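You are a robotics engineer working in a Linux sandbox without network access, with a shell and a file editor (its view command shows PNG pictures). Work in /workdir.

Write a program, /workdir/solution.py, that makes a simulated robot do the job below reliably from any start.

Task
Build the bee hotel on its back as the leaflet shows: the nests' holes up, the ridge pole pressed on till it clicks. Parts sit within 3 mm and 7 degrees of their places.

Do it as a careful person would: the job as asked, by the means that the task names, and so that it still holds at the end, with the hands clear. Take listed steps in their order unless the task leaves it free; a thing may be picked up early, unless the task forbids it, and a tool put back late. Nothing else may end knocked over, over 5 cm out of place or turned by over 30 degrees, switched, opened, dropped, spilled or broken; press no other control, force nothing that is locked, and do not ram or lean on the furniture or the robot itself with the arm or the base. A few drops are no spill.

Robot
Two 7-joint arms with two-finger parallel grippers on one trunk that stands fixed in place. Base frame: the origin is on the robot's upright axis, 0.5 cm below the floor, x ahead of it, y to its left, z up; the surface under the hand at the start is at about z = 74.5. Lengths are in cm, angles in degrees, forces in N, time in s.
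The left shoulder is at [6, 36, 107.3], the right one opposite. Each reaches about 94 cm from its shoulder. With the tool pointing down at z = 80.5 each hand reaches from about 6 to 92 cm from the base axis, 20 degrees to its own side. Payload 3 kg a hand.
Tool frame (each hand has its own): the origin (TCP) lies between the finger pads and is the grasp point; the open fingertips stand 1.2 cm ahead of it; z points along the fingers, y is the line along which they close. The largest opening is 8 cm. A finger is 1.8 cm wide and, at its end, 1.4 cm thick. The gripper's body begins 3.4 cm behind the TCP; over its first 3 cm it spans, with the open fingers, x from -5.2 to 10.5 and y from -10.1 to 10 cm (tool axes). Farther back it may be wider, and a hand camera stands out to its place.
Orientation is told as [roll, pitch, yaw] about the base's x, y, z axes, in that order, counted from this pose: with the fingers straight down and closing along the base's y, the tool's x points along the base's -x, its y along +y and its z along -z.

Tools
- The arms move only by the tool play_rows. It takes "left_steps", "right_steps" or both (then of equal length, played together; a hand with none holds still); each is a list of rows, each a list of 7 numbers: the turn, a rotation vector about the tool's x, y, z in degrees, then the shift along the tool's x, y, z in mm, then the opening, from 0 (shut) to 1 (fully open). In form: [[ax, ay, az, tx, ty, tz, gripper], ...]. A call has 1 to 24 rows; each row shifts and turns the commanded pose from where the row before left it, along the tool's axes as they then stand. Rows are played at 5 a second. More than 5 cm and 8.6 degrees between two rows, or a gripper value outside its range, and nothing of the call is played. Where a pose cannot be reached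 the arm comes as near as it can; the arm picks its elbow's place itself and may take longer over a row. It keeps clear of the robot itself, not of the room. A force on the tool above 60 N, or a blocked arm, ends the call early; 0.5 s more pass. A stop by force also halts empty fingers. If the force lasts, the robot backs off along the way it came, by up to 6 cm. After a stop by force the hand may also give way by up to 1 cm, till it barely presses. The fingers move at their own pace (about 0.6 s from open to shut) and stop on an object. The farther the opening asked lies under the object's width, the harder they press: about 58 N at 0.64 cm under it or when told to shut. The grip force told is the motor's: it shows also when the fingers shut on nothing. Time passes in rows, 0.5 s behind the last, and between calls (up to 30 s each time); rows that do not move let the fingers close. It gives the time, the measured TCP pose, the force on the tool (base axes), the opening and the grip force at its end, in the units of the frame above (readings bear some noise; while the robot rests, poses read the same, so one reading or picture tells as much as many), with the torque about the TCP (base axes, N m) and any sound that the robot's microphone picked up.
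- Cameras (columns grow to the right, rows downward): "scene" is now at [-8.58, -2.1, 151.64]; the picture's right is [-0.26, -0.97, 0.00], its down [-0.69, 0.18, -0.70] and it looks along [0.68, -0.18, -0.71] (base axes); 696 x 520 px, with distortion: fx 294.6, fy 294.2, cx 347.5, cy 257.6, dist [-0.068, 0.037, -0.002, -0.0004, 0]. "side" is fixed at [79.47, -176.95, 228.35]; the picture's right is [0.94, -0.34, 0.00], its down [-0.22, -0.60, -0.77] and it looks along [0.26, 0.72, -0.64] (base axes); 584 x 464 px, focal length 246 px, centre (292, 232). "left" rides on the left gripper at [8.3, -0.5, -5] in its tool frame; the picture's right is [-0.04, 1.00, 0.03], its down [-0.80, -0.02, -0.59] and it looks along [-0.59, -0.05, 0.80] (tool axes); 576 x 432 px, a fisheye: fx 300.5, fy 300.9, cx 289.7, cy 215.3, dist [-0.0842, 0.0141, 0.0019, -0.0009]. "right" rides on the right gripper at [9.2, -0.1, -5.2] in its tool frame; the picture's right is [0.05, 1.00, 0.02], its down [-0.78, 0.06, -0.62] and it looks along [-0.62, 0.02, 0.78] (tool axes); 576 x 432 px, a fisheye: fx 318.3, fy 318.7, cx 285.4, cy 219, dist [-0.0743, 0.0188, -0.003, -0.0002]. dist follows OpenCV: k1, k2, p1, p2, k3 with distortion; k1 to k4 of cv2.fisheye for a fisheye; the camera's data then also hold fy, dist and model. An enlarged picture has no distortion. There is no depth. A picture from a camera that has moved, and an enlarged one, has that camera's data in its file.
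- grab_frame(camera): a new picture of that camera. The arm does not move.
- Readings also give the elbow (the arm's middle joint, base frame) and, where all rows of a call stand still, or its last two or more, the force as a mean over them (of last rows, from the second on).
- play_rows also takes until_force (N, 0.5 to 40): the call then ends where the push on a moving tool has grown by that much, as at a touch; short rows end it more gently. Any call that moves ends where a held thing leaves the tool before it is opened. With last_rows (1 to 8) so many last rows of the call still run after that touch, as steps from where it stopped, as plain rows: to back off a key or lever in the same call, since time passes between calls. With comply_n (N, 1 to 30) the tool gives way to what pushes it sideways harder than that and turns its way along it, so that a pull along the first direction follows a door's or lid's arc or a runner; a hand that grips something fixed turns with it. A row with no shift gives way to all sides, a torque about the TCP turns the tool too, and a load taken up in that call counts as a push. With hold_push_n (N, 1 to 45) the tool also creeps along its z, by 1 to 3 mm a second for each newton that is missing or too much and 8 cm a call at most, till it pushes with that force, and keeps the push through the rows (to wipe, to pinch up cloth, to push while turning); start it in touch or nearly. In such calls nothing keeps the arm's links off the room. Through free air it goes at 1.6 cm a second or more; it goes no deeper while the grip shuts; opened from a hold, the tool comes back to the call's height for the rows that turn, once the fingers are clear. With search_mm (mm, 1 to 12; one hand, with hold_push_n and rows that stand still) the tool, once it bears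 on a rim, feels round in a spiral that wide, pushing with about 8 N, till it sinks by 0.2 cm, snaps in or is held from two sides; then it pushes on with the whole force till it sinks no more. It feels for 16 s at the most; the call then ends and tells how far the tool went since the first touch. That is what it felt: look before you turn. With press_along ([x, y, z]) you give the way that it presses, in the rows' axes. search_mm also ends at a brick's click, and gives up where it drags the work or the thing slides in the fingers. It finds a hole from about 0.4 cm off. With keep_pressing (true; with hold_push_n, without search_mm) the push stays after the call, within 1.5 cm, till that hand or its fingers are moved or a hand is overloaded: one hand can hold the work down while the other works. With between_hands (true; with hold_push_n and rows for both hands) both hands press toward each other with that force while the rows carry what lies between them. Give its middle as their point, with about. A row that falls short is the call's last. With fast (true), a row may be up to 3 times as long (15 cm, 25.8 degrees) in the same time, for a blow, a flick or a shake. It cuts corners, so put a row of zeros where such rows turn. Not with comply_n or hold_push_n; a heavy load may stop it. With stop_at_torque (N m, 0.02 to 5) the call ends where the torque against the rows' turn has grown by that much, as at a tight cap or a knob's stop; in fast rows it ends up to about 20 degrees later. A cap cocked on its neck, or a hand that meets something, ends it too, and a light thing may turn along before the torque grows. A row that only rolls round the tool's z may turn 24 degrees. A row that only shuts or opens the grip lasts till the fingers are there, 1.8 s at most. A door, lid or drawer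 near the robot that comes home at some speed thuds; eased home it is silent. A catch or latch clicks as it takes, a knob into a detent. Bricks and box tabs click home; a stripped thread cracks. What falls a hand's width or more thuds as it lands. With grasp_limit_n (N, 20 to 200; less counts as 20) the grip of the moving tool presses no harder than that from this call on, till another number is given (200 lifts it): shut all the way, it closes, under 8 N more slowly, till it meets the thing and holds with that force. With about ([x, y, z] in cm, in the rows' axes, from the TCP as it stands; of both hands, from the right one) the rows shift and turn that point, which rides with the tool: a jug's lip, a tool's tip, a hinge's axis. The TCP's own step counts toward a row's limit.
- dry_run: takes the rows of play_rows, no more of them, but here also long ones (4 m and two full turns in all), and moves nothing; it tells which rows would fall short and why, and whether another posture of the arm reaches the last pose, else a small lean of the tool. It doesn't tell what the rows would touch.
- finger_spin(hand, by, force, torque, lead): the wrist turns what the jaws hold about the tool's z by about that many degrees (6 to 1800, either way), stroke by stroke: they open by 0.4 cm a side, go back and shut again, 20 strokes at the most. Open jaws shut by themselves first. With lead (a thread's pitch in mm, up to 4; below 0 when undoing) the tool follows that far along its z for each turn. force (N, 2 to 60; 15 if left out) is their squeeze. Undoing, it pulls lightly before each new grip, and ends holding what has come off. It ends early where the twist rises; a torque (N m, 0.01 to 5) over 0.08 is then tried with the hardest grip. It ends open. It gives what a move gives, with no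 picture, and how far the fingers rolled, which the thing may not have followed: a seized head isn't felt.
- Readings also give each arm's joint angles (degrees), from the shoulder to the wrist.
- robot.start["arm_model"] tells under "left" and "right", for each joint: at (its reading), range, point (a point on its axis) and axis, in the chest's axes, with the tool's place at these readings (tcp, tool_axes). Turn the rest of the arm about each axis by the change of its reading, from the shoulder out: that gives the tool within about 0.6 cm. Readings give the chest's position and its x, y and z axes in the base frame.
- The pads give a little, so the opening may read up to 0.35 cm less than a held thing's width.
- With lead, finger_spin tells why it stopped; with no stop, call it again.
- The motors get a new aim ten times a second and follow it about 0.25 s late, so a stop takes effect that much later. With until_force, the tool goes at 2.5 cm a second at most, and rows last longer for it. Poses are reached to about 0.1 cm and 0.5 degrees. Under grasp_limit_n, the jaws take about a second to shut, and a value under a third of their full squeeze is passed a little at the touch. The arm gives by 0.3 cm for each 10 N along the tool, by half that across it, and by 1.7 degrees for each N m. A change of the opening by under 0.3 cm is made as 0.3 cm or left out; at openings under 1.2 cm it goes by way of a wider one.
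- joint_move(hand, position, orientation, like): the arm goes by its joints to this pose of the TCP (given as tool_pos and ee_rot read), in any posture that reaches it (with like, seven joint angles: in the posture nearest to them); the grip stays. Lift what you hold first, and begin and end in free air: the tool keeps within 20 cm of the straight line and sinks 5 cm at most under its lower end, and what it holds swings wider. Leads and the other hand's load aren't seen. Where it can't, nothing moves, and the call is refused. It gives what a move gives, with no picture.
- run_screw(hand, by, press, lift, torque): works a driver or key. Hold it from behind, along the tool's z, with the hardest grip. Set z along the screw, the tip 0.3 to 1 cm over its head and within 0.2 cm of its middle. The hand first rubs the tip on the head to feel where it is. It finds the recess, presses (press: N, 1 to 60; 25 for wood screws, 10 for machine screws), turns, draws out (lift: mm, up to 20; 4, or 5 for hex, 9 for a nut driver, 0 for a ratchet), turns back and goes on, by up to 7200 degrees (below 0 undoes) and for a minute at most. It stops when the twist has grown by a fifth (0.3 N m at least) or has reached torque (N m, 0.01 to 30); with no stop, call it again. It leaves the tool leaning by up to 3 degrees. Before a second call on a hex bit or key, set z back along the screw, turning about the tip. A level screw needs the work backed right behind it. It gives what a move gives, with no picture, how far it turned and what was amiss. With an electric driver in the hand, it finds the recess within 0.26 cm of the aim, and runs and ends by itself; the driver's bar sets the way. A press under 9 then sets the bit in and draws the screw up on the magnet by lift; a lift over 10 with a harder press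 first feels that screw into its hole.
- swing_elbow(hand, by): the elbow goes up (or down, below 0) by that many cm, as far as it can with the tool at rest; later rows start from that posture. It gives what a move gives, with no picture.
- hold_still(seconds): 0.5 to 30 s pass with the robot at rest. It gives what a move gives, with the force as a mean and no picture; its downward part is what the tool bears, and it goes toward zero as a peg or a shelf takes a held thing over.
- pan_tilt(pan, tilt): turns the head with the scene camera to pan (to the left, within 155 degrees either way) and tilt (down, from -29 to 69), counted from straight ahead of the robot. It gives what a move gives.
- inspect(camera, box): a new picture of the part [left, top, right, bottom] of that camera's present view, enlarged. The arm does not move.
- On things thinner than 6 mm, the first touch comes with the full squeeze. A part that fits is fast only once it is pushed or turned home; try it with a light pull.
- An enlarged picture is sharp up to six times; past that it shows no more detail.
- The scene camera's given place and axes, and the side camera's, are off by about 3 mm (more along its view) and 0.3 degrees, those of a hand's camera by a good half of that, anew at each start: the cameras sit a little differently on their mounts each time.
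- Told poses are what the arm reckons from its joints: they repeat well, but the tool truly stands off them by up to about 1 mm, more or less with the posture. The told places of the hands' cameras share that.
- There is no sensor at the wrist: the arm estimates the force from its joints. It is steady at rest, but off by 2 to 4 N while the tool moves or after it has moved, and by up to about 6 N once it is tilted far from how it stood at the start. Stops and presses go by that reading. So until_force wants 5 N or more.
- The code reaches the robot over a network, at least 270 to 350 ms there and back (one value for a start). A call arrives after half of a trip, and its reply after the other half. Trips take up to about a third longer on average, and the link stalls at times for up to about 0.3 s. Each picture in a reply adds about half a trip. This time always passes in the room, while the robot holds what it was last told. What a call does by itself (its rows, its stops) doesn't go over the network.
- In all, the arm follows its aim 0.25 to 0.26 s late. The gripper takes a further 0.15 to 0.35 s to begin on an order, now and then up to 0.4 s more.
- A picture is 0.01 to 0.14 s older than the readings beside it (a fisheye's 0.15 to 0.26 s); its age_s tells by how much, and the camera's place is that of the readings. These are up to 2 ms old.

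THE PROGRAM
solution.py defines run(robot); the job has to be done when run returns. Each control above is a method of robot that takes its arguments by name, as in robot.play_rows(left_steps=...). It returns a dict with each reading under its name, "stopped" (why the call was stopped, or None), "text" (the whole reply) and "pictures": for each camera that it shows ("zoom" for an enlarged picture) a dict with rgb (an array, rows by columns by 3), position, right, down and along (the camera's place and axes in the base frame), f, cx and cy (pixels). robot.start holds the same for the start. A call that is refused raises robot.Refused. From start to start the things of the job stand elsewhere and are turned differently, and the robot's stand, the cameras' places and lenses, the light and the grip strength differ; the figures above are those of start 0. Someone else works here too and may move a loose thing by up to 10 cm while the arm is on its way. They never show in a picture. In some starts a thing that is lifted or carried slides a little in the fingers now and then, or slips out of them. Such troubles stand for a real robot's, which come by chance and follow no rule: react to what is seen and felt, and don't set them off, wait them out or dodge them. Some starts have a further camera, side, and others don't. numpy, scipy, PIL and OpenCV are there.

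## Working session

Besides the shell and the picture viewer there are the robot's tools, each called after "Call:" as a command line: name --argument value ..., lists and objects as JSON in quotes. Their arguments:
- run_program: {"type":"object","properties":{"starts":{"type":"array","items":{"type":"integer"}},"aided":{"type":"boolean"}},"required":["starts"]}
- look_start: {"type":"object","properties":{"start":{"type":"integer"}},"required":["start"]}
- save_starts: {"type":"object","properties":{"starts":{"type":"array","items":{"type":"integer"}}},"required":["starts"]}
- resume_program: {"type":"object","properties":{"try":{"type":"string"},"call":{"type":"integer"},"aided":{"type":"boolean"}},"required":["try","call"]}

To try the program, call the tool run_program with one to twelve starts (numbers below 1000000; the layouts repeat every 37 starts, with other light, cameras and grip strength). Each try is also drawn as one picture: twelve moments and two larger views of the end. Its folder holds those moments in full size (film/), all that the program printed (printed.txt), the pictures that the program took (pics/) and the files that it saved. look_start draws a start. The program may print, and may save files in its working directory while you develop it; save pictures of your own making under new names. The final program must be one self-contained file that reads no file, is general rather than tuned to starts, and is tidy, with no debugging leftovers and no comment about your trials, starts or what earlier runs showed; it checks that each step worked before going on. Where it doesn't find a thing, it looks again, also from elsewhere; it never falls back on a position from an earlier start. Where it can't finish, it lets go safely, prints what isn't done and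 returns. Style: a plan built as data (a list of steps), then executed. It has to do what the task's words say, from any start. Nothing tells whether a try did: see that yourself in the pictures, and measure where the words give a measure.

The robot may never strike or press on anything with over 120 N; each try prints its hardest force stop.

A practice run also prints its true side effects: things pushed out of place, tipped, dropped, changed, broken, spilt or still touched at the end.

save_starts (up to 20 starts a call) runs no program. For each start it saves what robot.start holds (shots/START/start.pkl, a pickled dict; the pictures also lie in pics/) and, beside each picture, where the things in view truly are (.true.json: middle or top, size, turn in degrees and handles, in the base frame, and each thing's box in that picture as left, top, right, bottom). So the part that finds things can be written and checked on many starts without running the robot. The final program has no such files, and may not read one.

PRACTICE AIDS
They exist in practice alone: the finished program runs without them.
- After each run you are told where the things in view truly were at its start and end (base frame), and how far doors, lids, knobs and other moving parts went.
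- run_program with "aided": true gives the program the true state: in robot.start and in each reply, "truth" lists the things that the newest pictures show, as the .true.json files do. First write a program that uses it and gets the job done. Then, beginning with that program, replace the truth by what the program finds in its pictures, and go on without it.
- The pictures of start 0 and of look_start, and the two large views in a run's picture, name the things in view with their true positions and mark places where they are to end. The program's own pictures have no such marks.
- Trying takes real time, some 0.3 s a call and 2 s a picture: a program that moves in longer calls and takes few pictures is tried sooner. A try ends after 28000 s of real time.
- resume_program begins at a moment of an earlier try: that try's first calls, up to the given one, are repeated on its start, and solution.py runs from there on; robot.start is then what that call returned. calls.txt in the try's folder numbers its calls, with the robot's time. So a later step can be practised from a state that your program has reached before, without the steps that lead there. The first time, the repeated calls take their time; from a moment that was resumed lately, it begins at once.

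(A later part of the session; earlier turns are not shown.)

```bash
cd /workdir && cat src/e_bench.py src/f_routes.py src/h_scout.py
```

```text
# ---------------------------------------------------------------------------- what is on the table

KIT = {"drilled log": 4, "cane bundle": 4, "nest block": 1, "gable block": 1, "roof board": 2,
       "green divider": 2, "white divider": 2, "ridge pole": 1}
RACKED = ("white divider", "green divider", "roof board")
NESTS = ("drilled log", "cane bundle", "nest block")
USUAL_TABLE = 74.3
WORK_AREA = np.array([(32.0, -84.0), (102.0, 76.0)])


def grid(area, spacing, heights):
    return box(*(np.arange(low, high, spacing) for low, high in area.T), heights)


def area_seen(view, height):
    points = grid(WORK_AREA, 2.0, [height])
    points = points[view.frames(view.project(points)) & (unit(view.eye - points)[:, 2] > 0.5), :2]
    return np.array([points.min(axis=0) - 3, points.max(axis=0) + 3]) if len(points) else WORK_AREA / 9


def belief(found):
    """How well a picture bears a thing out; SURE and more means that it is there."""
    return found.edges * min(1.0, 0.3 + found.colour)


SURE = 0.42


class Bench:
    """What is known of the table and the things on it."""

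    def __init__(self):
        self.shapes = make_shapes()
        self.cheeks = {kind: make_cheeks(self.shapes[kind].size) for kind in RACKED}
        self.table, self.shell, self.leaflet = USUAL_TABLE, None, None
        self.parts, self.racks = [], []
        self.let_downs = []                   # places where a part seemed to be, and was not
        self.footprints = np.zeros((0, 2))    # points that are known to be on the table

    def imagined(self):
        """A copy on which things can be moved in thought."""
        other = copy.copy(self)
        other.shell, other.parts = copy.copy(self.shell), [copy.copy(part) for part in self.parts]
        for part in other.parts:
            part.known_way_up = True
        return other

    def without(self, parts):
        other = copy.copy(self)
        other.parts = [part for part in self.parts if part not in parts]
        return other

    def things(self, but=None):
        things = [thing for thing in [self.shell, self.leaflet, *self.parts, *self.racks] if thing and thing is not but]
        if but and but.kind == "hotel":
            return [thing for thing in things if thing.seat is None and thing is not self.shell]
        return things

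    def hotel(self):
        """The shell with what is built in, as one thing; the nests and the roof sit too loosely to go by."""
        shape = self.shell.shape
        for part in self.parts:
            if part.seat is not None:
                shape = shape.joined(part.shape, part.seat, drawn=part.kind not in (*NESTS, "roof board"))
        return Thing("hotel", shape, self.shell.at, self.shell.scale)

    def loose(self, kind):
        """The parts of a kind that are not built in yet: first those that stand, and those near the shell."""
        parts = [part for part in self.parts if part.kind == kind and part.seat is None]
        return sorted(parts, key=lambda part: (not part.stands, gap(part.at, self.shell.at)))

    def missing(self):
        counts = {kind: count - sum(part.kind == kind for part in self.parts) for kind, count in KIT.items()}
        return {kind: count for kind, count in counts.items() if count}

    def in_shell(self, seat):
        return self.shell.at @ scaled(seat, self.shell.scale)

    def shift_shell(self, at):
        self.shell.at = at
        for part in self.parts:
            if part.seat is not None:
                part.at = self.in_shell(part.seat)

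    def add(self, part):
        self.parts.append(part)
        self.racks += [part.rack] if part.rack else []
        self.footprints = np.vstack([self.footprints, part.place(part.shape.corners)[:, :2]])

    def forget(self, part):
        self.parts.remove(part)
        self.let_downs.append(part.middle)
        self.racks = [rack for rack in self.racks if rack is not part.rack]

    def inset(self, points):
        """How far the points lie inside what is known to be table."""
        sides = ConvexHull(self.footprints).equations
        return -(points @ sides[:, :2].T + sides[:, 2]).max(axis=-1)

    def find_leaflet(self, views):
        """Finds the leaflet as the face that is paler all round than what lies just beyond its border."""
        depth, width, height = LEAFLET
        rim = border(rectangle(5, 5))[::4]
        inner, outer = ((rim[:, 0] + way * 0.4 * rim[:, 1] + (5, 0)) / 10 @ [(depth, 0, height), (0, width, 0)] for way in (1, -1))
        places, yaws = grid(np.array([(60, -60), (112, 50)]), 2.0, [self.table]), np.arange(-45, 46, 5)
        scores = np.zeros((len(yaws), len(places)))
        for view in views:
            pale = np.log(cv2.GaussianBlur(view.image.min(axis=2), (0, 0), 1.5) + 15)
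            for row, yaw in enumerate(yaws):
                near, far = (view.project(places[:, None] + apply(turn(Z * yaw), points)) for points in (inner, outer))
                scores[row] += np.mean(np.clip(sample(pale, near) - sample(pale, far), -0.3, 0.7) * view.frames(far), axis=1)
        row, column = np.unravel_index(scores.argmax(), scores.shape)
        if scores.max() > 0.1 * len(views):
            self.leaflet = Thing("leaflet", self.shapes["leaflet"], flat_pose(*places[column], yaws[row]), 1.0)
            fit(self.leaflet, views, play=(0.8, 0.8, 0.5, 0.1, 1.0, 2.0), scale_play=0.02)

    def find_shell(self, views):
        """Finds the shell by its square rim, turned as the pictures agree, or as little as may be once it is known."""
        shape, known, rated = self.shapes["shell"], self.shell, []
        scales = (known.scale,) if known else (0.88, 0.92, 0.96, 1.0, 1.04, 1.08)
        spots = [(*found, view) for view in views
                 for found in spot(shape, shape.upright, view, self.table, scales, area_seen(view, self.table + RIM), 2)]
        for (_, at, scale, view), quarter in itertools.product(sorted(spots, key=lambda found: -found[0])[:5], range(4)):
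            shell = Thing("shell", shape, at @ turn(Z * 90 * quarter), scale)
            if not known or angle_between(known.at, shell.at) < 50:
                built = [part.copy(shell.at @ scaled(part.seat, scale)) for part in self.parts if part.seat is not None]
                fit(shell, [view], built, scale_play=0.0 if known else 0.02)
                found = match(shell, view, built)
                if view.frames(view.project(shell.skin)).mean() > 0.85 and belief(found) > SURE:
                    rated.append((belief(found) * (1 if built else found.share), shell))

        def backing(entry):
            own, shell = entry
            alike = [score for score, other in rated if gap(other.at, shell.at) < 2 and angle_between(other.at, shell.at) < 10]
            return (sum(alike) + SURE) / (len(alike) + 1), own

        if rated:
            _, shell = max(rated, key=backing)
            self.shell = known or shell
            self.shift_shell(shell.at)
            self.footprints = np.vstack([self.footprints, shell.place(shape.corners)[:, :2]])
        return bool(rated)

    def beliefs(self, part, views):
        """How well each of the pictures that should show a part bears it out."""
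        others = [*self.things(but=part), *filter(None, [part.rack])]
        for view in views:
            if view.frames(view.project(part.middle)) and match(part, view, others).share > 0.4:
                trial = part.copy(part.at)
                fit(trial, [view], others, STANDING if part.kind not in RACKED else LOOSELY)
                yield belief(match(trial, view, others))

    def is_gone(self, part, views):
        return max(self.beliefs(part, views), default=1) < SURE

    def sightings(self, kind, view, usual):
        """What may be parts of this kind in a picture, resting as they usually do or else otherwise."""
        shape, scale = self.shapes[kind], self.shell.scale
        rests = [(shape.upright, RACK_FLOOR * scale)] * (kind in RACKED) + [(rest, 0) for rest in shape.rests[:2]]
        rests = rests[::-1] if kind == "ridge pole" else rests
        for rest, raised in rests[:1] if usual else rests[1:]:
            area, count = area_seen(view, self.table + rest.height), 12 if shape.colour == "white" else KIT[kind] + 3
            for score, at, _ in spot(shape, rest, view, self.table + raised, (scale,), area, count):
                part = Thing(kind, shape, at, scale)
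                if not self.taken(part):
                    part.rack = Thing("rack", self.cheeks[kind], at, scale) if raised else None
                    others = [*self.things(), *filter(None, [part.rack])]
                    fit(part, [view], others)
                    found = match(part, view, others)
                    if found.share > 0.4 and belief(found) > SURE:
                        yield score * belief(found), part, view

    def taken(self, part):
        """Whether the room that a part would take up is that of something known."""
        core = part.middle + 0.7 * (part.skin[::7] - part.middle)
        return any(np.mean(thing.depth(core) < (-0.1 if thing.kind == "rack" else 0.15)) > 0.05 for thing in self.things())

    def find_parts(self, views):
        """Adds those of the missing parts that the pictures agree on; a plain shape takes more evidence."""
        for usual, kind in itertools.product((True, False), KIT):
            sightings = [found for view in views if kind in self.missing() for found in self.sightings(kind, view, usual)]
            rated = []
            for score, part, view in sorted(sightings, key=lambda found: -found[0]):
                if all(np.linalg.norm(other.middle - part.middle) > 1.2 for _, other in rated):
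                    beliefs = list(self.beliefs(part, [other for other in views if other is not view]))
                    doubt = sum(np.linalg.norm(place - part.middle) < 3 for place in self.let_downs)
                    rated.append((score + (sum(beliefs) + 0.4) / (len(beliefs) + 1) - 0.15 * doubt, part))
            for evidence, part in sorted(rated, key=lambda found: -found[0]):
                enough = 0.65 if kind in NESTS and part.stands else 0.95
                if kind in self.missing() and evidence > enough and not self.taken(part):
                    self.add(part)

    def find_stray(self, kind, views):
        """Looks for a part that has come to rest anyhow where its colour shows from all sides, first near where one was lost."""
        shape, scale = self.shapes[kind], self.shell.scale
        stains = {view: view.stains(shape.colour, self.things()) for view in views}
        points = np.stack(np.meshgrid(*(np.arange(*span, 0.8) for span in [*WORK_AREA.T, (self.table, self.table + 9)])), axis=-1)
        framed = np.array([view.frames(view.project(points)) for view in views])
        votes = np.sum(framed * [sample(image, view.project(points)) for view, image in stains.items()], axis=0)
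        patches, count = ndimage.label(votes > 0.45 * (framed.sum(axis=0) + 2))
        seeds = [points[patches == label].mean(axis=0) for label in range(1, count + 1) if np.sum(patches == label) > 15]
        for seed in sorted(seeds, key=lambda seed: np.linalg.norm(seed - [self.shell.middle, *self.let_downs][-1]))[:6]:
            near = {view: image for view, image in stains.items() if view.frames(view.project(seed))}
            if len(near) > 1:
                part = Thing(kind, shape, tumble(shape, scale, seed, near), scale)
                fit(part, list(near), self.things(), ANYHOW, searches=2)
                if np.mean([0.2, *self.beliefs(part, views)]) > SURE + 0.1 and not self.taken(part):
                    part.known_way_up = False
                    self.add(part)
                    break

    def cloud(self, but=None):
        """Points on top of everything that stands on the table."""
        points = np.vstack([np.zeros((0, 3)), *(thing.skin for thing in self.things(but))])
        points = points[np.argsort(-points[:, 2])]
        return points[np.unique(np.rint(points[:, :2] / 0.15) @ (1, 1e4), return_index=True)[1]]


# ---------------------------------------------------------------------------- routes


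def hand_points(opening, spacing=3.0):
    return np.vstack([box(*(np.linspace(a, b, int((b - a) / spacing) + 2) for a, b in zip(low, high)))
                      for low, high in hand_boxes(opening)])


BODY_CORNERS = np.vstack([box(*corners.T) for corners in hand_boxes(0)[6:]])


def raised_to(tool, level):
    return shifted(tool, Z * max(0.0, level - tool[2, 3]))


def headroom(bench, arm, floor):
    """A function that tells how high a tool pose has to be for the hand and its load to pass over everything."""
    corner, cloud, relief = np.array([0, -130]), bench.cloud(but=arm.load), np.full((160, 260), floor)

    def cells(points):
        return tuple(np.clip(np.rint(points[:, :2] - corner), 0, np.subtract(relief.shape, 1)).astype(int).T)

    np.maximum.at(relief, cells(cloud), cloud[:, 2])
    relief = ndimage.maximum_filter(relief, 3) + 1.3
    points = hand_points(max(arm.asked, arm.opening))
    if arm.load:
        points = np.vstack([points, apply(inverse(arm.tool), arm.load.skin)])

    def level(tool):
        placed = np.vstack([apply(tool, points), arm.wrist(tool) + box(*[(-4, -1.5, 1.5, 4)] * 2, [-WRIST_RADIUS])])
        return tool[2, 3] + np.max(relief[cells(placed)] - placed[:, 2])

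    return level


def skim(bench, arm, goal):
    """How far a load gets without being lifted higher: toward its goal, and away from the table's edge."""
    level, ends = headroom(bench, arm, bench.table), [arm.tool]
    for x, y in ring(1, 24):
        ray = (shifted(arm.tool, (x * far, y * far, 0)) for far in range(1, 50))
        ends += list(itertools.takewhile(lambda tool: arm.reaches(tool) and level(tool) < tool[2, 3], ray))[:-2]
    return min(ends, key=lambda tool: np.linalg.norm((tool - goal)[:2, 3]) - 2 * min(bench.inset(tool[:2, 3]), 15))


def route(bench, arm, goal):
    """Waypoints that take the hand and its load to a pose, as low as things allow and round the leaflet."""
    movable = [part for part in bench.parts if part.seat is None and part is not arm.load and not part.rack]
    needed = headroom(bench, arm, bench.table + max((part.rest.height for part in movable), default=0))
    start, best = arm.tool, (np.inf, None)
    for bend in (0, 10, 20, 30):
        straight = arm.between(start, goal, stride=2)
        halfway = straight[len(straight) // 2]
        ends = [start, *[shifted(halfway, -bend * arm.outward(halfway[:3, 3]))] * bool(bend), goal]
        way = [tool for a, b in zip(ends, ends[1:]) for tool in arm.between(a, b, stride=1.5)]
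        level = max(map(needed, way))
        cost = level + 0.15 * bend + 100 * any(arm.stretch(raised_to(tool, level)) > FULL_STRETCH + 0.3 for tool in way)
        best = min(best, (cost, [raised_to(tool, level) for tool in ends] + [goal]), key=lambda entry: entry[0])
        if level < bench.table + 20 and cost < level + 50:
            break
    return best[1]


def box_gap(points, boxes, enough):
    """How far these boxes stay from the points, up to a gap that is enough."""
    low, high = boxes.transpose(1, 0, 2)
    for k in (2, 0, 1):
        points = points[(points[:, k] > low[:, k].min() - enough) & (points[:, k] < high[:, k].max() + enough)]
    beyond = np.maximum(np.maximum(low[..., None] - points.T, points.T - high[..., None]), 0)
    return np.sqrt(np.einsum("ijk,ijk->ik", beyond, beyond).min(initial=enough ** 2))


def clearance(arm, tool, opening, cloud):
    """How far the fingers on their way down, and how far the rest of the hand, stay from these points."""
    cloud = cloud[cloud[:, 2] > min(tool[2, 3] - 4, apply(tool, BODY_CORNERS)[:, 2].min() - 1.5)]
    passed = cloud[(cloud[:, 2] > tool[2, 3]) & (np.abs(cloud[:, :2] - tool[:2, 3]).max(axis=1) < 7)]
    points, boxes = apply(inverse(tool), np.vstack([cloud, *(passed - Z * by for by in (1.5, 3, 4.5))])), hand_boxes(opening)
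    offsets = cloud - arm.wrist(tool)
    wrist = np.sqrt(np.einsum("ij,ij->i", offsets, offsets).min(initial=1e4)) - WRIST_RADIUS
    return box_gap(points, boxes[:6], 2.0), min(box_gap(points, boxes[6:], 2.0), wrist)


# ---------------------------------------------------------------------------- looking about

SURVEY_HEIGHT = 117.0
SURVEY_SPOTS = ((49, 58), (68, 48), (49, 35), (68, 16), (49, 12))
# The looks at the shell that tell how a camera sits: distance, yaw off the arm's line, slant.
GAUGING_LOOKS = ((34, 0, 30), (18, 0, 48), (20, 0, 4), (19, 45, 46), (20, 90, 24), (19, -45, 46),
                 (20, -100, 36), (19, -180, 24), (30, -180, 4))
# How far a pose is likely to be off, how far it may be, and the match that ends the search at once.
Plays = namedtuple("Plays", "narrow wide enough")
ON_TABLE = Plays((0.25, 0.25, 0.15, 0.1, 0.1, 3.0), (0.6, 0.6, 0.2, 0.1, 0.1, 12.0), 0.72)
OFF_TABLE = Plays(LOOSELY, (0.4, 0.4, 0.4, 3.0, 3.0, 10.0), 0.72)
IN_FINGERS = Plays((0.12, 0.04, 0.08, 0.3, 0.5, 1.0), (0.5, 0.12, 0.5, 0.7, 5.0, 3.0), 0.92)
TURNED = Plays(LOOSELY, (0.8, 0.8, 0.5, 5.0, 5.0, 20.0), 0.8)
IN_SEAT = Plays((0.08, 0.08, 0.06, 0.3, 0.3, 1.5), (0.2, 0.2, 1.2, 2.0, 2.0, 10.0), 0.7)
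SHELL_PLAYS = Plays((0.15, 0.15, 0.15, 0.03, 0.03, 0.6), (0.8, 0.8, 0.2, 0.03, 0.03, 4.0), 0.62)
SCATTER = np.random.default_rng(1).permuted(np.linspace([-1.25] * 6, 1.25, 16), axis=0)
HOLE_SHADE = 0.6    # a hole is less like the face round it than this


class Scout:
    """Moves the arms about and keeps the bench up to date."""

    def __init__(self, robot):
        self.arms = [Arm(robot, side) for side in ("left", "right")]
        self.bench = Bench()
        self.witness = None    # the arm that stands by to watch the other one
        self.wary = False      # whether the step in hand has had a hitch

    def go(self, arm, goal):
        """A hand that lies level, or is to, tips over at a place where its wrist has room."""
        self.witness = None if arm is self.witness else self.witness
        tipping = points_down(arm.tool) != points_down(goal)
        roomy = tool_pose((MIDDLE[0], 28 * arm.sign, self.bench.table + MEETING_HEIGHT + 3), -90 * arm.sign)
        for stop in [roomy] * bool(tipping) + [goal]:
            if arm.load and arm.load.skin[:, 2].min() < self.bench.table + 3 and gap(arm.tool, stop) > 5:
                arm.move(skim(self.bench, arm, stop), stride=2.5)
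            arm.move(*route(self.bench, arm, stop), stride=3.0 if arm.load else 4.5)

    def park(self, arm):
        """Takes an arm out of the other's way, and unwinds it; a load stays over the table."""
        height = self.bench.table + (18 if arm.load and not arm.wound_up() else 39)
        home = tool_pose((34, 58 * arm.sign, height))
        if arm.load:
            spots = grid(WORK_AREA, 2.0, [height])
            home = tool_pose(min(spots[self.bench.inset(spots[:, :2]) > 2], key=lambda spot: gap(pose(spot), home)))
        try:
            if gap(arm.tool, home) > 3:
                self.go(arm, home)
        except Setback as trouble:
            if isinstance(trouble, Lost) or arm.tool[2, 3] < self.bench.table + 16:
                raise
        if arm.wound_up(60 if arm.load else 15) or gap(arm.tool, home) > 3:
            arm.unwind(raised_to(home, self.bench.table + 39))

    def travel(self, arm, goal, meeting=None):
        if not self.witness or self.witness is arm or gap(arm.tool, goal) > 4 or angle_between(arm.tool, goal) > 15:
            for other in self.arms:
                if other not in (arm, meeting) or other.wound_up() and not other.load:
                    self.park(other)
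        self.go(arm, goal)

    def look_from(self, arm, tool, points=None):
        arm.asked = arm.asked if arm.load else FULL_OPENING
        self.travel(arm, tool)
        return arm.look(points)

    def can_look_from(self, arm, tool):
        return (arm.reaches(tool, FULL_STRETCH - 1) and not arm.bad_luck(tool) and tool[2, 3] > self.bench.table + 12
                and min(clearance(arm, tool, FULL_OPENING, self.bench.cloud())) > 1.9)

    def overview(self, shift=(0, 0)):
        """Enlarged pictures of the whole table; the leaflet is looked for on the way."""
        views, wide = [], []
        for arm, (x, y) in itertools.product([arm for arm in self.arms if not arm.load], np.add(SURVEY_SPOTS, shift)):
            stretch = [(x + ahead, y * arm.sign, USUAL_TABLE + 4) for ahead in (-11, 48)]
            views.append(self.look_from(arm, tool_pose((x, y * arm.sign, SURVEY_HEIGHT)), stretch))
            if not self.bench.leaflet and x < 60 and y < 45:
                wide.append(arm.look())
        if wide:
            self.bench.find_leaflet(wide)
        return views

    def gauge(self, arm):
        """Measures the shell's size and place, and how the arm's camera sits, from several sides."""
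        bench, shell, views = self.bench, self.bench.shell, []
        for distance, yaw, slant in GAUGING_LOOKS:
            point = shell.place((0, 2, RIM))
            tool = arm.aimed_at(point, distance, heading(arm.outward(point)) + yaw * arm.sign, slant)
            if self.can_look_from(arm, tool):
                views.append(self.look_from(arm, tool, shell.skin if distance > 25 else None))
        if len(views) < 2:
            return
        trial, doubt = shell.copy(shell.at), 0.15 if any(other.gauged for other in self.arms) else 1.0
        for some in (views[:1], views[:2], views):
            fit(trial, some, bench.things(but=shell), (0.4, 0.4, 0.5 * doubt, 0.03, 0.03, 1.0),
                scale_play=0.015 * doubt, lens=len(some) > 1, searches=2)
        if np.mean([belief(match(trial, view, bench.things(but=shell))) for view in views]) < SURE:
            arm.lens_fix = np.eye(4)
            raise Lost("the shell is not where it was seen")
        for thing in [shell, *bench.parts]:
            thing.scale = trial.scale
        bench.shift_shell(trial.at)
        bench.table, arm.gauged = trial.at[2, 3], len(views) > 4

    def survey(self):
        """Finds the shell and the loose parts, from other places too if one is missing."""
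        bench, seen = self.bench, False
        for shift in ((0, 0), (7, -7), (-6, 8)):
            views = self.overview(shift)
            seen |= bench.find_shell(views)
            if seen:
                if not any(arm.gauged for arm in self.arms):
                    self.gauge(self.nearest_first(bench.shell)[0])
                for part in list(bench.parts):
                    if part.seat is None and not self.holder(part) and bench.is_gone(part, views):
                        bench.forget(part)
                bench.find_parts(views)
                for kind in bench.missing() if any(shift) else ():
                    bench.find_stray(kind, views)
                if not bench.missing():
                    return
        if not seen:
            raise Lost("the shell is nowhere to be seen")

    def nearest_first(self, thing):
        return sorted(self.arms, key=lambda arm: np.linalg.norm(arm.shoulder - thing.middle))

    def holder(self, part):
        return next((arm for arm in self.arms if arm.load is part), None)

    def plays(self, thing):
        level = thing.at @ inverse(scaled(thing.rest.pose, thing.scale))
        return ON_TABLE if level[2, 2] > 0.999 and level[2, 3] < self.bench.table + 0.4 else OFF_TABLE

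    def screens(self, thing):
        """What may hide a thing from a camera."""
        return self.bench.things(but=thing) + [Hand(arm.tool, arm.opening) for arm in self.arms if arm.load]

    def refit(self, thing, views, plays, frame=None):
        """A thing's pose as some pictures show it: within the narrow play, unless the wide one fits clearly better."""
        others, frame = self.screens(thing), pose(thing.middle) if frame is None else frame
        guesses = [(np.zeros(6), [plays.narrow]), (np.zeros(6), [plays.wide, np.multiply(plays.wide, 0.3)]),
                   *((dice * plays.wide, [np.multiply(plays.wide, 0.5), np.multiply(plays.wide, 0.3)]) for dice in SCATTER)]
        best = (0.0, None)
        for count, (step, stages) in enumerate(guesses):
            trial = thing.copy(nudge(step, frame) @ thing.at)
            for play in stages:
                fit(trial, views, others, play, frame, searches=3 - len(stages))
            found = Match(*np.mean([match(trial, view, others) for view in views], axis=0))
            if found.edges > best[0] + 0.05 and belief(found) > SURE:
                best = found.edges, trial.at
            if best[0] > max(0.55, plays.enough - 0.05 * count):
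                break
        if best[1] is None:
            raise Lost(f"the {thing.kind} is not where it should be", thing)
        return best[1]

    def call_witness(self, holder, part):
        """Brings the other hand to where it sees a part from the side, as the holder's camera cannot."""
        arm = next(arm for arm in self.arms if arm is not holder)
        limb = cKDTree(np.vstack([apply(holder.tool, hand_points(0.0)), along(holder.wrist(holder.tool), holder.read("elbow"), 3)]))
        screens, options = [Hand(holder.tool, holder.opening), *self.bench.things(but=part)], []
        for distance, yaw, slant in itertools.product((38, 46), range(20, 161, 10), (52, 64)):
            tool = arm.aimed_at(part.middle - 4 * Z, distance, -yaw * arm.sign, slant)
            if ((tool[1, 3] - part.middle[1]) * arm.sign > 8 and self.can_look_from(arm, tool)
                    and limb.query(apply(tool, hand_points(FULL_OPENING)))[0].min() > 10):
                view = arm.sight.moved_to(tool)
                worth = view.sees(part.skin[::5], screens).mean() * abs(unit(view.eye - part.middle) @ holder.tool[:3, 1])
                options.append((worth - abs(arm.roll(tool)) / 600 - distance / 200, tool))
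        for _, tool in sorted(options, key=lambda option: -option[0])[:12:2]:
            with contextlib.suppress(Setback):
                if not arm.load and arm.can_go(tool):
                    self.go(arm, tool)
                    self.witness = arm
                    return
        self.park(arm)

    def check_shell(self, view):
        """Sees where the shell is now, if enough of it shows."""
        bench, shell = self.bench, self.bench.shell
        bench.shift_shell(flat_pose(*shell.at[:3, 3], heading(shell.at[:3, 0])))
        hotel = bench.hotel()
        if len(view.edges(hotel, bench.things(but=hotel)).points) > 110:
            hotel.at = shifted(hotel.at, Z * (bench.table - hotel.at[2, 3]))
            bench.shift_shell(self.refit(hotel, [view], SHELL_PLAYS))

    def views_at_shell(self, arm, part):
        """Pictures of a part in or over the shell, which is checked in the first and lines up the witness's."""
        views = [arm.look()]
        self.check_shell(views[0])
        if (part.kind in RACKED or self.wary) and not self.witness:
            self.call_witness(arm, part)
        if self.witness:
            hotel = self.bench.hotel()
            view = self.witness.look(np.vstack([part.skin, hotel.skin]))
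            with contextlib.suppress(Lost):
                views.append(view.moved_to(hotel.at @ inverse(self.refit(hotel, [view], SHELL_PLAYS)) @ view.tool))
        return views

    def find_way_up(self, part):
        """Looks at the ends of a part, and turns its model so that the holes are where they show."""
        shape, shades = part.shape, {}
        for aside, flip, arm in itertools.product((0, 20, -20, 40, -40, 55, -55), (0, 180), self.nearest_first(part)):
            mouths = part.flipped(flip).place(shape.mouths)
            tool = arm.aimed_at(mouths.mean(axis=0), 24, heading(part.middle - mouths.mean(axis=0)) + aside, 46)
            if (flip not in shades and self.can_look_from(arm, tool)
                    and arm.sight.moved_to(tool).sees(mouths, self.bench.things()).all()):
                view = self.look_from(arm, tool, part.skin)
                part.at = self.refit(part, [view], self.plays(part))
                shades[flip] = min((hole_shade(part.copy(part.flipped(flip).at @ turn(Z * twist)), view), twist)
                                   for twist in shape.twists)
                if shades[flip][0] < HOLE_SHADE / 2:
                    break
        flip = min((0, 180), key=lambda flip: shades.get(flip, (HOLE_SHADE, 0)))
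        part.at, part.known_way_up = part.flipped(flip).at @ turn(Z * shades.get(flip, (0, 0))[1]), bool(shades)
```

```bash
cd /workdir && cat src/g_planner.py; cat dev/hooks.py; cat dev/cx.sh; ls; ls -d */032* 2>/dev/null
```

```text
# ---------------------------------------------------------------------------- the plan

# A part's seat is in the shell's frame.  It meets its guide at the height "entry", and till then
# it comes down "aside" further out, clear of its neighbours.  It may be turned by "period".
# Where it is "snug", a finger has to nudge a nest aside, and the jaws open as little as they can.
Step = namedtuple("Step", "kind seat period entry aside snug clicks", defaults=[RIM, 0.0, False, False])
ANY_WAY = 15

PLAN = [
    *(Step("white divider", flat_pose(0, side * PITCH / 2, FLOOR), 180) for side in (1, -1)),
    *(Step("green divider", flat_pose(side * PITCH / 2, 0, FLOOR, 90), 180) for side in (1, -1)),
    Step("nest block", flat_pose(0, 0, FLOOR), 180),
    *(Step("cane bundle", flat_pose(x, y, FLOOR), ANY_WAY) for x, y in ring(PITCH, 4)),
    *(Step("drilled log", flat_pose(x, y, FLOOR), ANY_WAY) for x, y in rectangle(PITCH, PITCH)),
    Step("gable block", flat_pose(0, GABLE_PEG[1] - GABLE_BORE, FLOOR), 360, PEG_TOP, 0.5, snug=True),
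    *(Step("roof board", roof_seat(side), 180, PEG_TOP, 0.3) for side in (1, -1)),
    Step("ridge pole", flat_pose(0, RIDGE_PEG, FLOOR), ANY_WAY, PEG_TOP, 0.5, clicks=True),
]

# A hold is the part's pose in the tool frame.
Grip = namedtuple("Grip", "cost arm hold clamp")
# One carry of a part: to its "seat", where it is let go so far "short" of the floor, to the other
# "hand", which takes it "next", or to a better place on the "table"; or else a "shove" along the table.
Hop = namedtuple("Hop", "cost grip to goal short next", defaults=[0.0, None])

RELEASE_GAP, SNUG_GAP = 0.6, 0.35
PITCHES = (0, 12, -12, 18, -18, 24, -24, 33, -33, 41, -41)
MIDDLE = np.array([54.0, 0.0])    # where both hands work at ease
MEETING_HEIGHT = 23.0


def cheapest(options):
    return min((option for option in options if option and np.isfinite(option.cost)), key=lambda option: option.cost, default=None)


@functools.lru_cache(maxsize=64)
def holds(shape, resting, scale):
    """The ways to hold a part that rests in the given one of its ways: (cost, hold, clamp)."""
    rest, found = shape.rests[resting], []
    for clamp, flip, pitch in itertools.product(rest.clamps, (-90, 90), PITCHES):
        tips = np.multiply(clamp.tips, scale)
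        lowest = FINGERTIP * np.cos(np.radians(pitch)) + 0.9 * abs(np.sin(np.radians(pitch)))
        height = max(tips[2] + FINGERTIP - 0.012 * abs(pitch), lowest + 0.15)
        hold = inverse(tool_pose((*tips[:2], height), clamp.yaw + flip, clamp.askew) @ turn(Y * pitch)) @ scaled(rest.pose, scale)
        if box_gap(apply(hold, shape.skin * scale), hand_boxes(0.0)[6:], 0.2) > 0.15:
            found.append((abs(pitch) / 15 + 2 * max(0, -hold[0, 2]) * (resting == 0) + clamp.cost, hold, clamp))
    return found


def swung(part, grip):
    """The pose that a part takes as the jaws shut on it."""
    frame = pose((part.at @ inverse(grip.hold))[:3, 3], (part.at @ inverse(part.rest.pose))[:3, :3])
    return nudge(np.r_[0, 0, 0, grip.clamp.askew], frame) @ part.at


class Planner:
    """Works out how to get one part from where it is toward its seat."""

    def __init__(self, bench, arms, part, keep_free=np.zeros((0, 3))):
        self.bench, self.arms, self.part = bench, arms, part
        self.cloud, self.known = np.vstack([bench.cloud(but=part), keep_free]), {}
        self.ground = cKDTree(self.cloud[:, :2])

    def room(self, at):
        """How far the part would stand from its nearest neighbour."""
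        skin = self.part.copy(at).skin
        return self.ground.query(skin[::1 + len(skin) // 150, :2], distance_upper_bound=3)[0].min()

    def strain(self, arm, tool, opening):
        """How awkward a pose of the hand is; infinite if it is out of reach or there is no room."""
        key = arm.side, (tool.round(2) + 0.0).tobytes(), opening
            self.known[key] = np.inf
            if arm.reaches(tool) and (points_down(tool) or tool[2, 3] > self.bench.table + 18):
                fingers, body = clearance(arm, tool, opening, self.cloud)
                body = min(body, apply(tool, BODY_CORNERS)[:, 2].min() - self.bench.table)
                if fingers > 0.03 and body > 0.3:
                    self.known[key] = (max(0, arm.stretch(tool) - EASY_STRETCH) + max(0, abs(arm.roll(tool)) - 90) / 60
                                       + 6 * max(0, 0.45 - fingers) + max(0, 1.5 - body) + arm.bad_luck(tool))

    def strain_at(self, grip, at, clear_by):
        return self.strain(grip.arm, at @ inverse(grip.hold), min(FULL_OPENING, grip.clamp.width * self.part.scale + clear_by))

    def grips(self, at, arms=None, costs=(0, SHOVE)):
        """The grips by which the part can be taken from this pose, of the clamps within these costs."""
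        part = self.part.copy(at)
        grips = [Grip(cost, arm, hold, clamp) for cost, hold, clamp in holds(part.shape, part.resting, part.scale)
                 if costs[0] <= clamp.cost < costs[1] for arm in arms or self.arms]
        grips = [grip._replace(cost=grip.cost + self.strain_at(grip, at, grip.clamp.slack)) for grip in grips]
        grips = [grip for grip in grips if np.isfinite(grip.cost)
                 and (not grip.clamp.askew.any() or self.room(swung(part, grip)) > 0.4)]
        return sorted(grips, key=lambda grip: grip.cost)

    def to_seat(self, grips, step):
        best = None
        grips = [grip for grip in grips if grip.clamp.cost < ROUGH and grip.hold[2, 2] < -0.7]
        for short, yaw in itertools.product(0.35 * np.arange(5, -1, -1), range(0, 360, step.period)):
            seat = step.seat @ turn(Z * yaw)
            at = self.bench.in_shell(shifted(seat, Z * short))
            for grip in grips:
                if not best or grip.cost + 1.5 * short < best.cost:
                    cost = grip.cost + 1.5 * short + self.strain_at(grip, at, -SNUG_GAP if step.snug else RELEASE_GAP)
                    best = cheapest([best, Hop(cost, grip, "seat", seat, short)])
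        return best

    def to_hand(self, grips, step):
        """A lying part is turned upright in the air, where the other hand takes it from above."""
        hops = []
        for grip in grips:
            way = inverse(grip.hold)[:3, 2]
            at = flat_pose(*MIDDLE, self.bench.table + MEETING_HEIGHT, -90 * grip.arm.sign - heading(way))
            if (grip.clamp.cost < ROUGH and -0.45 < way[2] < 0.25 and len(hops) < 2
                    and np.isfinite(self.strain_at(grip, at, PICK_GAP))):
                giver = apply(at @ inverse(grip.hold), hand_points(grip.clamp.width + PICK_GAP, spacing=0.6))
                takes = []
                for take in self.grips(at, [arm for arm in self.arms if arm is not grip.arm], costs=(0, ROUGH))[:36]:
                    room = min(clearance(take.arm, at @ inverse(take.hold), take.clamp.width + PICK_GAP, giver))
                    takes += [take._replace(cost=take.cost + 2 * max(0, 2 - room))] * bool(room > 0.4)
                onward = self.to_seat(takes, step)
                take = onward.grip if onward else cheapest(takes)
                if take:
                    hops.append(Hop(grip.cost + (onward.cost if onward else take.cost + 14), grip, "hand", at, next=take))
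        return cheapest(hops)

    def free_spots(self, count=18):
        radius = np.linalg.norm((self.part.skin - self.part.middle)[:, :2], axis=1).max()
        spots = grid(WORK_AREA, 2.0, [0])[:, :2]
        room, inset = self.ground.query(spots)[0], self.bench.inset(spots)
        costs = np.linalg.norm((spots - MIDDLE) * (1.3, 1), axis=1) - 4 * np.minimum(room - radius, 5) - 2 * np.minimum(inset, 8)
        costs[(room < 4) | (inset < min(radius, 3))] = np.inf
        while np.isfinite(costs.min()) and count:
            yield spots[costs.argmin()]
            costs[np.linalg.norm(spots - spots[costs.argmin()], axis=1) < 6] = np.inf
            count -= 1

    def to_table(self, grips, onward=cheapest):
        """A free place from which the hop that onward(grips) gives is possible."""
        best, tried = None, 0
        for x, y in self.free_spots() if grips else ():
            hops = []
            for yaw in range(0, 360, 20):
                at = flat_pose(x, y, self.bench.table, yaw) @ scaled(self.part.rest.pose, self.part.scale)
                extra = 5 + angle_between(at, self.part.at) / 200
                if self.room(at) > 1.5:
                    hops.append(cheapest(Hop(grip.cost + self.strain_at(grip, at, PICK_GAP) + extra, grip, "table", at)
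                                         for grip in grips[:8]))
            hops = sorted(filter(None, hops), key=lambda hop: hop.cost)[::3][:4]
            sequels = [onward(self.grips(hop.goal, costs=(0, ROUGH))) for hop in hops]
            best = cheapest([best, *(hop._replace(cost=hop.cost + then.cost) for hop, then in zip(hops, sequels) if then)])
            tried += bool(hops)
            if tried == 6 or best and best.cost < grips[0].cost + 10 + 2 * tried:
                break
        return best

    def shove(self):
        """A push along its length that takes a lying part to where it can be gripped."""
        part, hops = self.part, []
        length, width = np.ptp(part.rest.outline[:, 0], axis=0) * part.scale
        for end in (-1, 1):
            way = -end * (part.at @ inverse(part.rest.pose))[:3, 0]
            grips = [grip for grip in self.grips(part.at, costs=(SHOVE, np.inf)) if grip.clamp.tips[0] * end > 0]
            for far in np.arange(1.5, 18, 1.5) if grips else ():
                goal, middle = shifted(part.at, way * far), (part.middle + way * far)[:2]
                if self.ground.query(middle + way[:2] * length / 2)[0] < width / 2 - 0.4 or self.bench.inset(middle) < -1:
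                    break
                hops += [Hop(grip.cost + self.strain_at(grip, shifted(goal, 2 * way), 0) + far / 4 + then.cost, grip, "shove", goal)
                         for then in self.grips(goal)[:1] for grip in grips[:8]]
        return cheapest(hops)

    def aside(self, held=None):
        return self.to_table([held] if held else self.grips(self.part.at))

    def next_hop(self, step, held=None):
        grips = [held] if held else self.grips(self.part.at)
        onward = functools.partial(self.to_seat if self.part.stands else self.to_hand, step=step)
        hop = onward(grips) if self.part.known_way_up else None
        if hop and (held or hop.cost < 8):
            return hop
        return cheapest([hop, self.to_table(grips, onward)]) or (None if held else self.shove())


def stays(thing):
    """Whether a thing is better left where it is till its turn comes, or for good."""
    return thing.kind in ("rack", "leaflet", *RACKED) and thing.seat is None


def clearing(bench, arms, part, staying=()):
    """The parts to take up in turn, each with its grip, so as to get at this one last; none if that cannot be done."""

    def grips(gone):
        return {(grip.arm, grip.hold.tobytes()): grip for grip in Planner(bench.without(gone), arms, part).grips(part.at)}

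    possible = grips([])
    if possible or len(staying) > 1:
        return {part: grip for grip in list(possible.values())[:1]}
    near = [other for other in bench.parts if other.seat is None and other not in (part, *staying) and gap(other.at, part.at) < 30]
    beside, options = {other: grips(set(near) - {other}) for other in near}, {}
    for key, grip in grips(near).items():
        options.setdefault(tuple(other for other in near if key not in beside[other]), grip)
    for others in sorted(options, key=lambda others: sum(1 + 2 * stays(other) for other in others))[:4]:
        turns = {}
        for other in others:
            turns.update({} if other in turns else clearing(bench.without(turns), arms, other, (part, *staying)))
        if turns.keys() >= set(others):
            return {**turns, part: options[others]}
    return {}


def next_move(bench, arms, step):
    """The part to carry next for a step, and its hop: one of the step's kind, or else a neighbour that is in its way."""
    parts = bench.loose(step.kind)
    for part in parts:
        hop = Planner(bench, arms, part).next_hop(step)
        if hop:
            return part, hop
    for part in parts:
        turns = clearing(bench, arms, part)
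        if len(turns) > 1:
            first = next(iter(turns))
            hands = np.vstack([apply(other.at @ inverse(grip.hold), hand_points(FULL_OPENING)) for other, grip in turns.items()])
            hop = Planner(bench, arms, first, hands[hands[:, 2] < bench.table + 10] * (1, 1, 0)).aside()
            if hop:
                return first, hop
    return None, None


def rehearse(bench, arms, steps):
    """What these steps would cost on an imagined bench; a nest is taken to be easy once it is gripped."""
    cost = 0.0
    for step in steps:
        part = None
        if step.kind in NESTS:
            part = next((part for part in bench.loose(step.kind) if clearing(bench, arms, part)), None)
            cost += 0 if part else 100
        for _ in range(0 if step.kind in NESTS else 5):
            part, hop = next_move(bench, arms, step)
            if hop and hop.to == "hand":
                cost += hop.grip.cost + 1
                part.at = hop.goal
                hop = Planner(bench, arms, part).next_hop(step, hop.next)
            if not hop or hop.to == "seat":
                cost += hop.cost if hop else 100
                break
            cost += hop.grip.cost + 1
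            part.at = hop.goal
        for part in [part] if part and part.kind == step.kind else bench.loose(step.kind)[:1]:
            part.seat, part.at = step.seat, bench.in_shell(step.seat)
    return cost


# Sliding the shell along some poses, held or pushed by a wall, once the parts in the way are off the swept area.
Drag = namedtuple("Drag", "cost grip way in_the_way swept")


def floor_plan(shell):
    return ConvexHull(shell.shape.corners[:, :2] * shell.scale)


def shell_moves(bench, arms, steps):
    """Shifts and turns of the shell, each with a rough cost of building it there, best first."""
    shell, outline = bench.shell, floor_plan(bench.shell)
    moves = box(np.arange(-26, 7, 2), np.arange(-20, 25, 2), np.arange(-120, 121, 15))
    costs = 3 * moves.any(axis=1) + 0.1 * np.hypot(*moves[:, :2].T) + 0.02 * np.abs(moves[:, 2])
    middles = (shell.at[:2, 3] + moves[:, :2]) @ (1, 1j)
    spins = np.exp(1j * np.radians(heading(shell.at[:3, 0]) + moves[:, 2]))

    def seen_from_shell(points):
        return (np.atleast_2d(points)[:, :2] @ (1, 1j) - middles[:, None]) / spins[:, None]

    def distances(point, others):
        return np.abs(seen_from_shell(others) - shell.scale * complex(*point[:2])).min(axis=1)

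    corners = middles[:, None] + spins[:, None] * np.r_[1j * PLATE_TIP * shell.scale, outline.points[outline.vertices] @ (1, 1j)]
    overhang = np.maximum(0, -bench.inset(np.dstack([corners.real, corners.imag])))
    costs += np.where(overhang.max(axis=1) > 4, np.inf, 2 * overhang[:, 0] ** 2)
    for thing in filter(stays, bench.things()):
        corners = seen_from_shell(thing.place(thing.shape.corners))
        room = np.max([corners.real * x + corners.imag * y + offset for x, y, offset in outline.equations], axis=0).min(axis=1)
        costs[(room < 0.3) & moves.any(axis=1)] = np.inf
    for step in steps:
        fetches = [max((np.linalg.norm((part.middle - arm.shoulder)[:2]) for part in bench.loose(step.kind)), default=0)
                   for arm in arms]
        costs += np.min([np.interp(distances(step.seat[:3, 3], arm.shoulder), (75, 79, 80, 120), (0, 2.5, 8, 60))
                         + (fetch > max(min(fetches), 78)) * (3 if step.kind in RACKED else 0.6)
                         for arm, fetch in zip(arms, fetches)], axis=0)
        if bench.leaflet:
            costs += np.maximum(0, 11 - distances(step.seat[:3, 3], bench.leaflet.skin[bench.leaflet.shape.skin[:, 2] < 0.1][::3]))
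    for pole in bench.loose("ridge pole"):
        level = pole.at @ inverse(scaled(pole.rest.pose, pole.scale))
        hand = apply(level, box([0], np.linspace(-9, 9, 7), [0]))
        costs += np.maximum(0, 4 - np.min([distances(point, hand) for point in ring(11, 16, (0, 2))], axis=0))
    return [(costs[index], moves[index]) for index in np.argsort(costs)]


def drag_by(bench, move, grips):
    """How the shell can be shifted and turned by so much, if it can."""
    shell = bench.shell
    grips = [grip for grip in grips
             if grip.clamp.cost < SHOVE or not move[2] and unit(move) @ (shell.at @ turn(Z * grip.clamp.yaw))[:3, 1] > 0.97]
    if not grips:
        return None
    count = int(max(np.hypot(*move[:2]) / 2, abs(move[2]) / 7.5)) + 2
    way = [shifted(shell.at, (*some[:2], 0)) @ turn(Z * some[2]) for some in np.linspace(0, move, count)[1:]]
    sides = floor_plan(shell).equations

    def room(thing, poses):
        points = thing.skin[::max(1, len(thing.shape.skin) // 150)]
        return min((apply(inverse(at), points)[:, :2] @ sides[:, :2].T + sides[:, 2]).max(axis=1).min() for at in poses)

    around = [thing for thing in bench.things(but=shell) if thing.seat is None]
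    met = [thing for thing in around if room(thing, way) < min(1.2, room(thing, [shell.at]) - 0.3)]
    if any(map(stays, met)):
        return None
    others = np.vstack([thing.skin for thing in around if thing not in met])
    for grip in grips:
        tools = [at @ inverse(grip.hold) for at in way]
        if all(map(grip.arm.reaches, tools)) and all(min(clearance(grip.arm, tool, 3, others)) > 0.5 for tool in tools):
            floor = shell.shape.skin[shell.shape.skin[:, 2] < 0.1][::5] * shell.scale
            return Drag(grip.cost / 2 + 2 * len(met), grip, way, met, np.vstack([apply(at, floor) for at in way]))
    return None


def rehearse_drag(bench, arms, drag, steps):
    imagined = bench.imagined()
    for part in drag.in_the_way:
        twin = imagined.parts[bench.parts.index(part)]
        hop = Planner(imagined, arms, twin, drag.swept).aside()
        if not hop:
            return np.inf
        twin.at = hop.goal
    imagined.shift_shell(drag.way[-1])
    return rehearse(imagined, arms, steps)


def plan_drag(bench, arms, steps):
    """Where the shell had best be slid so that the seats and the parts are in reach; None if it may stay."""
    planner = Planner(bench, arms, bench.shell)
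    grips = planner.grips(bench.shell.at)[:30] + planner.grips(bench.shell.at, costs=(SHOVE, np.inf))[:30]
    moves = shell_moves(bench, arms, steps)
    least = next(cost for cost, move in moves if not move.any()) + rehearse(bench.imagined(), arms, steps) / 2
    best, tried = None, []
    for cost, move in moves[:1500]:
        if cost + 3 > least or len(tried) == (5 if least < 50 else 12):
            break
        drag = all(np.linalg.norm((move - other) / (1, 1, 5)) > 5 for other in tried) and drag_by(bench, move, grips)
        if drag and cost + drag.cost + 3 < least:
            tried.append(move)
            total = cost + drag.cost + rehearse_drag(bench, arms, drag, steps) / 2
            if total < least:
                best, least = drag, total
    return best



# ---- dev hooks
import pickle as _pk, time as _time, os as _os
np.set_printoptions(precision=2, suppress=True, linewidth=170)
_LOG = open('log.txt', 'w'); _N = [0]; _T0 = _time.time(); _LAST = {'t': 0}
def log(*a): print('[%4.0f|%4.0f]' % (_time.time() - _T0, _LAST['t']), *a, file=_LOG, flush=True)
def desc(T): return '(%.2f %.2f %.2f|yaw %.1f tilt %.1f)' % (*T[:3, 3], heading(T[:3, 0]), np.degrees(np.arccos(np.clip(T[2, 2], -1, 1))))
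_look = Arm.look
_STATE = [lambda: None]; _BENCH=[]
def _dlook(self, points=None, tag=None):
    v = _look(self, points); v.number = _N[0]; _N[0] += 1
    p = dict(v.picture); p['rgb'] = cv2.imencode('.png', np.asarray(p['rgb']))[1]
    _pk.dump(dict(picture=p, side=self.side, tool=v.tool, opening=v.opening, lens_fix=self.lens_fix, tag=tag, state=_STATE[0](), joints=self.read('joint angles')), open('v%03d.pkl' % v.number, 'wb'))
    return v
Arm.look = _dlook
def _state(B):
    f=lambda t: t and (t.kind,t.at,t.scale,t.shape.size[0],t.seat,B.racks.index(t.rack) if t.rack in B.racks else None)
    return dict(table=B.table,shell=f(B.shell),leaflet=f(B.leaflet),parts=[f(t) for t in B.parts],racks=[f(t) for t in B.racks],footprints=B.footprints)
_binit = Bench.__init__
def _dbinit(self):
    _binit(self); _BENCH[:]=[self]; _STATE[0]=lambda: _state(self)
Bench.__init__ = _dbinit
_play = Arm.play
def _dplay(self, rows, **o):
    ok=_play(self, rows, **o); r=self.reply; _LAST['t']=r['t']
    extra={k:v for k,v in r.items() if not k.startswith(('left_','right_','chest','head')) and 'joints allow' not in k and k not in ('t','text','pictures','stopped')}
    if o or not ok or extra or not rows: log('    play',self.side[0],len(rows),{k:v for k,v in o.items() if k!='press_along'} or '',desc(self.tool@POINTING_DOWN),'F',self.read('force'),'open',self.read('opening'),(r['stopped'] or '').split(': ',1)[-1].split(';')[0].replace('the force on the tool changed by as much as was asked','TOUCH'),{k:v for k,v in extra.items() if 'stopped' not in k} or '')
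    return ok
Arm.play=_dplay

if 'Builder' in globals():
    def _wrap(cls,name,before=None,after=None):
        f=getattr(cls,name)
        def g(self,*a,**k):
            if before: before(self,*a,**k)
            try: r=f(self,*a,**k)
            except Setback as e:
                if not hasattr(e,'told'): e.told=1; log('!!',name,'v%d'%(_N[0]-1),type(e).__name__,e)
                raise
            if after: after(self,r,*a,**k)
            return r
        setattr(cls,name,g)
    def _rel(a,b): return '%s %s'%((inverse(a)@b)[:3,3],turn_between(a,b).round(1))
    def _refit(self,r,thing,views,plays,frame=None):
        o=self.bench.things(but=thing)+[Hand(a.tool,a.opening) for a in self.arms if a.load]; f=pose(thing.middle) if frame is None else frame
        log('  refit',thing.kind,'v%d'%views[0].number,_rel(f,r@inverse(thing.at)@f),*[('%s %d'%(np.array(match(thing.copy(r),v,o)),len(v.edges(thing.copy(r),o).points))) for v in views])
    _wrap(Scout,'call_witness',after=lambda s,r,h,p: log('  witness',s.witness and (desc(s.witness.tool@POINTING_DOWN),s.witness.read('joint angles'))))
    _wrap(Arm,'unwind',before=lambda s,g: log('  unwind',s.side,s.read('joint angles')),after=lambda s,r,g: log('   ->',s.read('joint angles')))
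    _wrap(Scout,'refit',after=_refit)
    _wrap(Scout,'gauge',after=lambda s,r,arm: log('gauge',arm.side,desc(s.bench.shell.at),round(s.bench.shell.scale,4),_rel(np.eye(4),arm.lens_fix)))
    def _surveyed(s,r):
        log('survey done; missing',s.bench.missing())
        if not _os.path.exists('bench.pkl'): _pk.dump((_state(s.bench),{a.side:a.lens_fix for a in s.arms}),open('bench.pkl','wb'))
    _wrap(Scout,'survey',after=_surveyed)
    _wrap(Builder,'build',before=lambda s,step: log('STEP',[k for k,p in enumerate(PLAN) if p is step],step.kind))
    _wrap(Planner,'next_hop',after=lambda s,h,step,held=None: s.bench is _BENCH[0] and log('  hop',s.part.middle,h and (h.to,h.grip.arm.side,'cost %.1f short %.2f'%(h.cost,h.short),'pitch %.0f'%np.degrees(np.arcsin(np.clip((s.part.at@inverse(h.grip.hold))[2,0],-1,1))),desc(h.goal))))
    _wrap(Arm,'settle',after=lambda s,r,goal,**k: log('    settled',_rel(goal,s.tool)))
    _wrap(Builder,'let_go',before=lambda s,arm,c: log('  let go at',desc(inverse(s.bench.shell.at)@arm.load.at),'F',arm.read('force')))
    _wrap(Builder,'recover',before=lambda s,t: log('!!! RECOVER',type(t).__name__,t))
    _wrap(Builder,'height_over_seat',after=lambda s,r,arm,part: log('  proud %.2f'%r))
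    _wrap(Builder,'press',after=lambda s,r,*a: log('  felt %.2f'%r))
    _wrap(Builder,'put_aside',before=lambda s,part,*a: log('  aside',part.kind,part.middle))
    _wrap(Builder,'give_up',before=lambda s,a: log('  give up'))
    _wrap(Scout,'find_way_up',after=lambda s,r,pole: log('  bore',pole.known_way_up,desc(pole.at)))
    _pd=plan_drag
    def plan_drag(b,a,s):
        d=_pd(b,a,s); log('drag',d and (desc(b.shell.at),desc(d.way[-1]),d.grip.arm.side,[p.kind for p in d.in_the_way])); return d
    _run=run
    def run(robot):
        try: _run(robot); log('END')
        except Exception:
            import traceback; log('CRASH',traceback.format_exc()); print('CRASH')

#!/bin/bash
# cx.sh RUN PATTERN BEFORE AFTER [width]: log lines round the first match
grep -v "settled\|unwind\|   ->\|play . 0  (3[34]\.[0-9]* -*5[78]\." /workdir/runs/$1/log.txt | grep -B$3 -A$4 -m1 "$2" | sed 's/^\[ *[0-9]*|/[/; s/until_force/uf/; s/  */ /g' | cut -c1-${5:-170}; echo
__pycache__
dev
pics
runs
shots
solution.py
src
start0
runs/032_start297
runs/032_start298
runs/032_start299
runs/032_start304
runs/032_start306
runs/032_start307
runs/032_start309
runs/032_start328
runs/032_start356
runs/032_start362
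```

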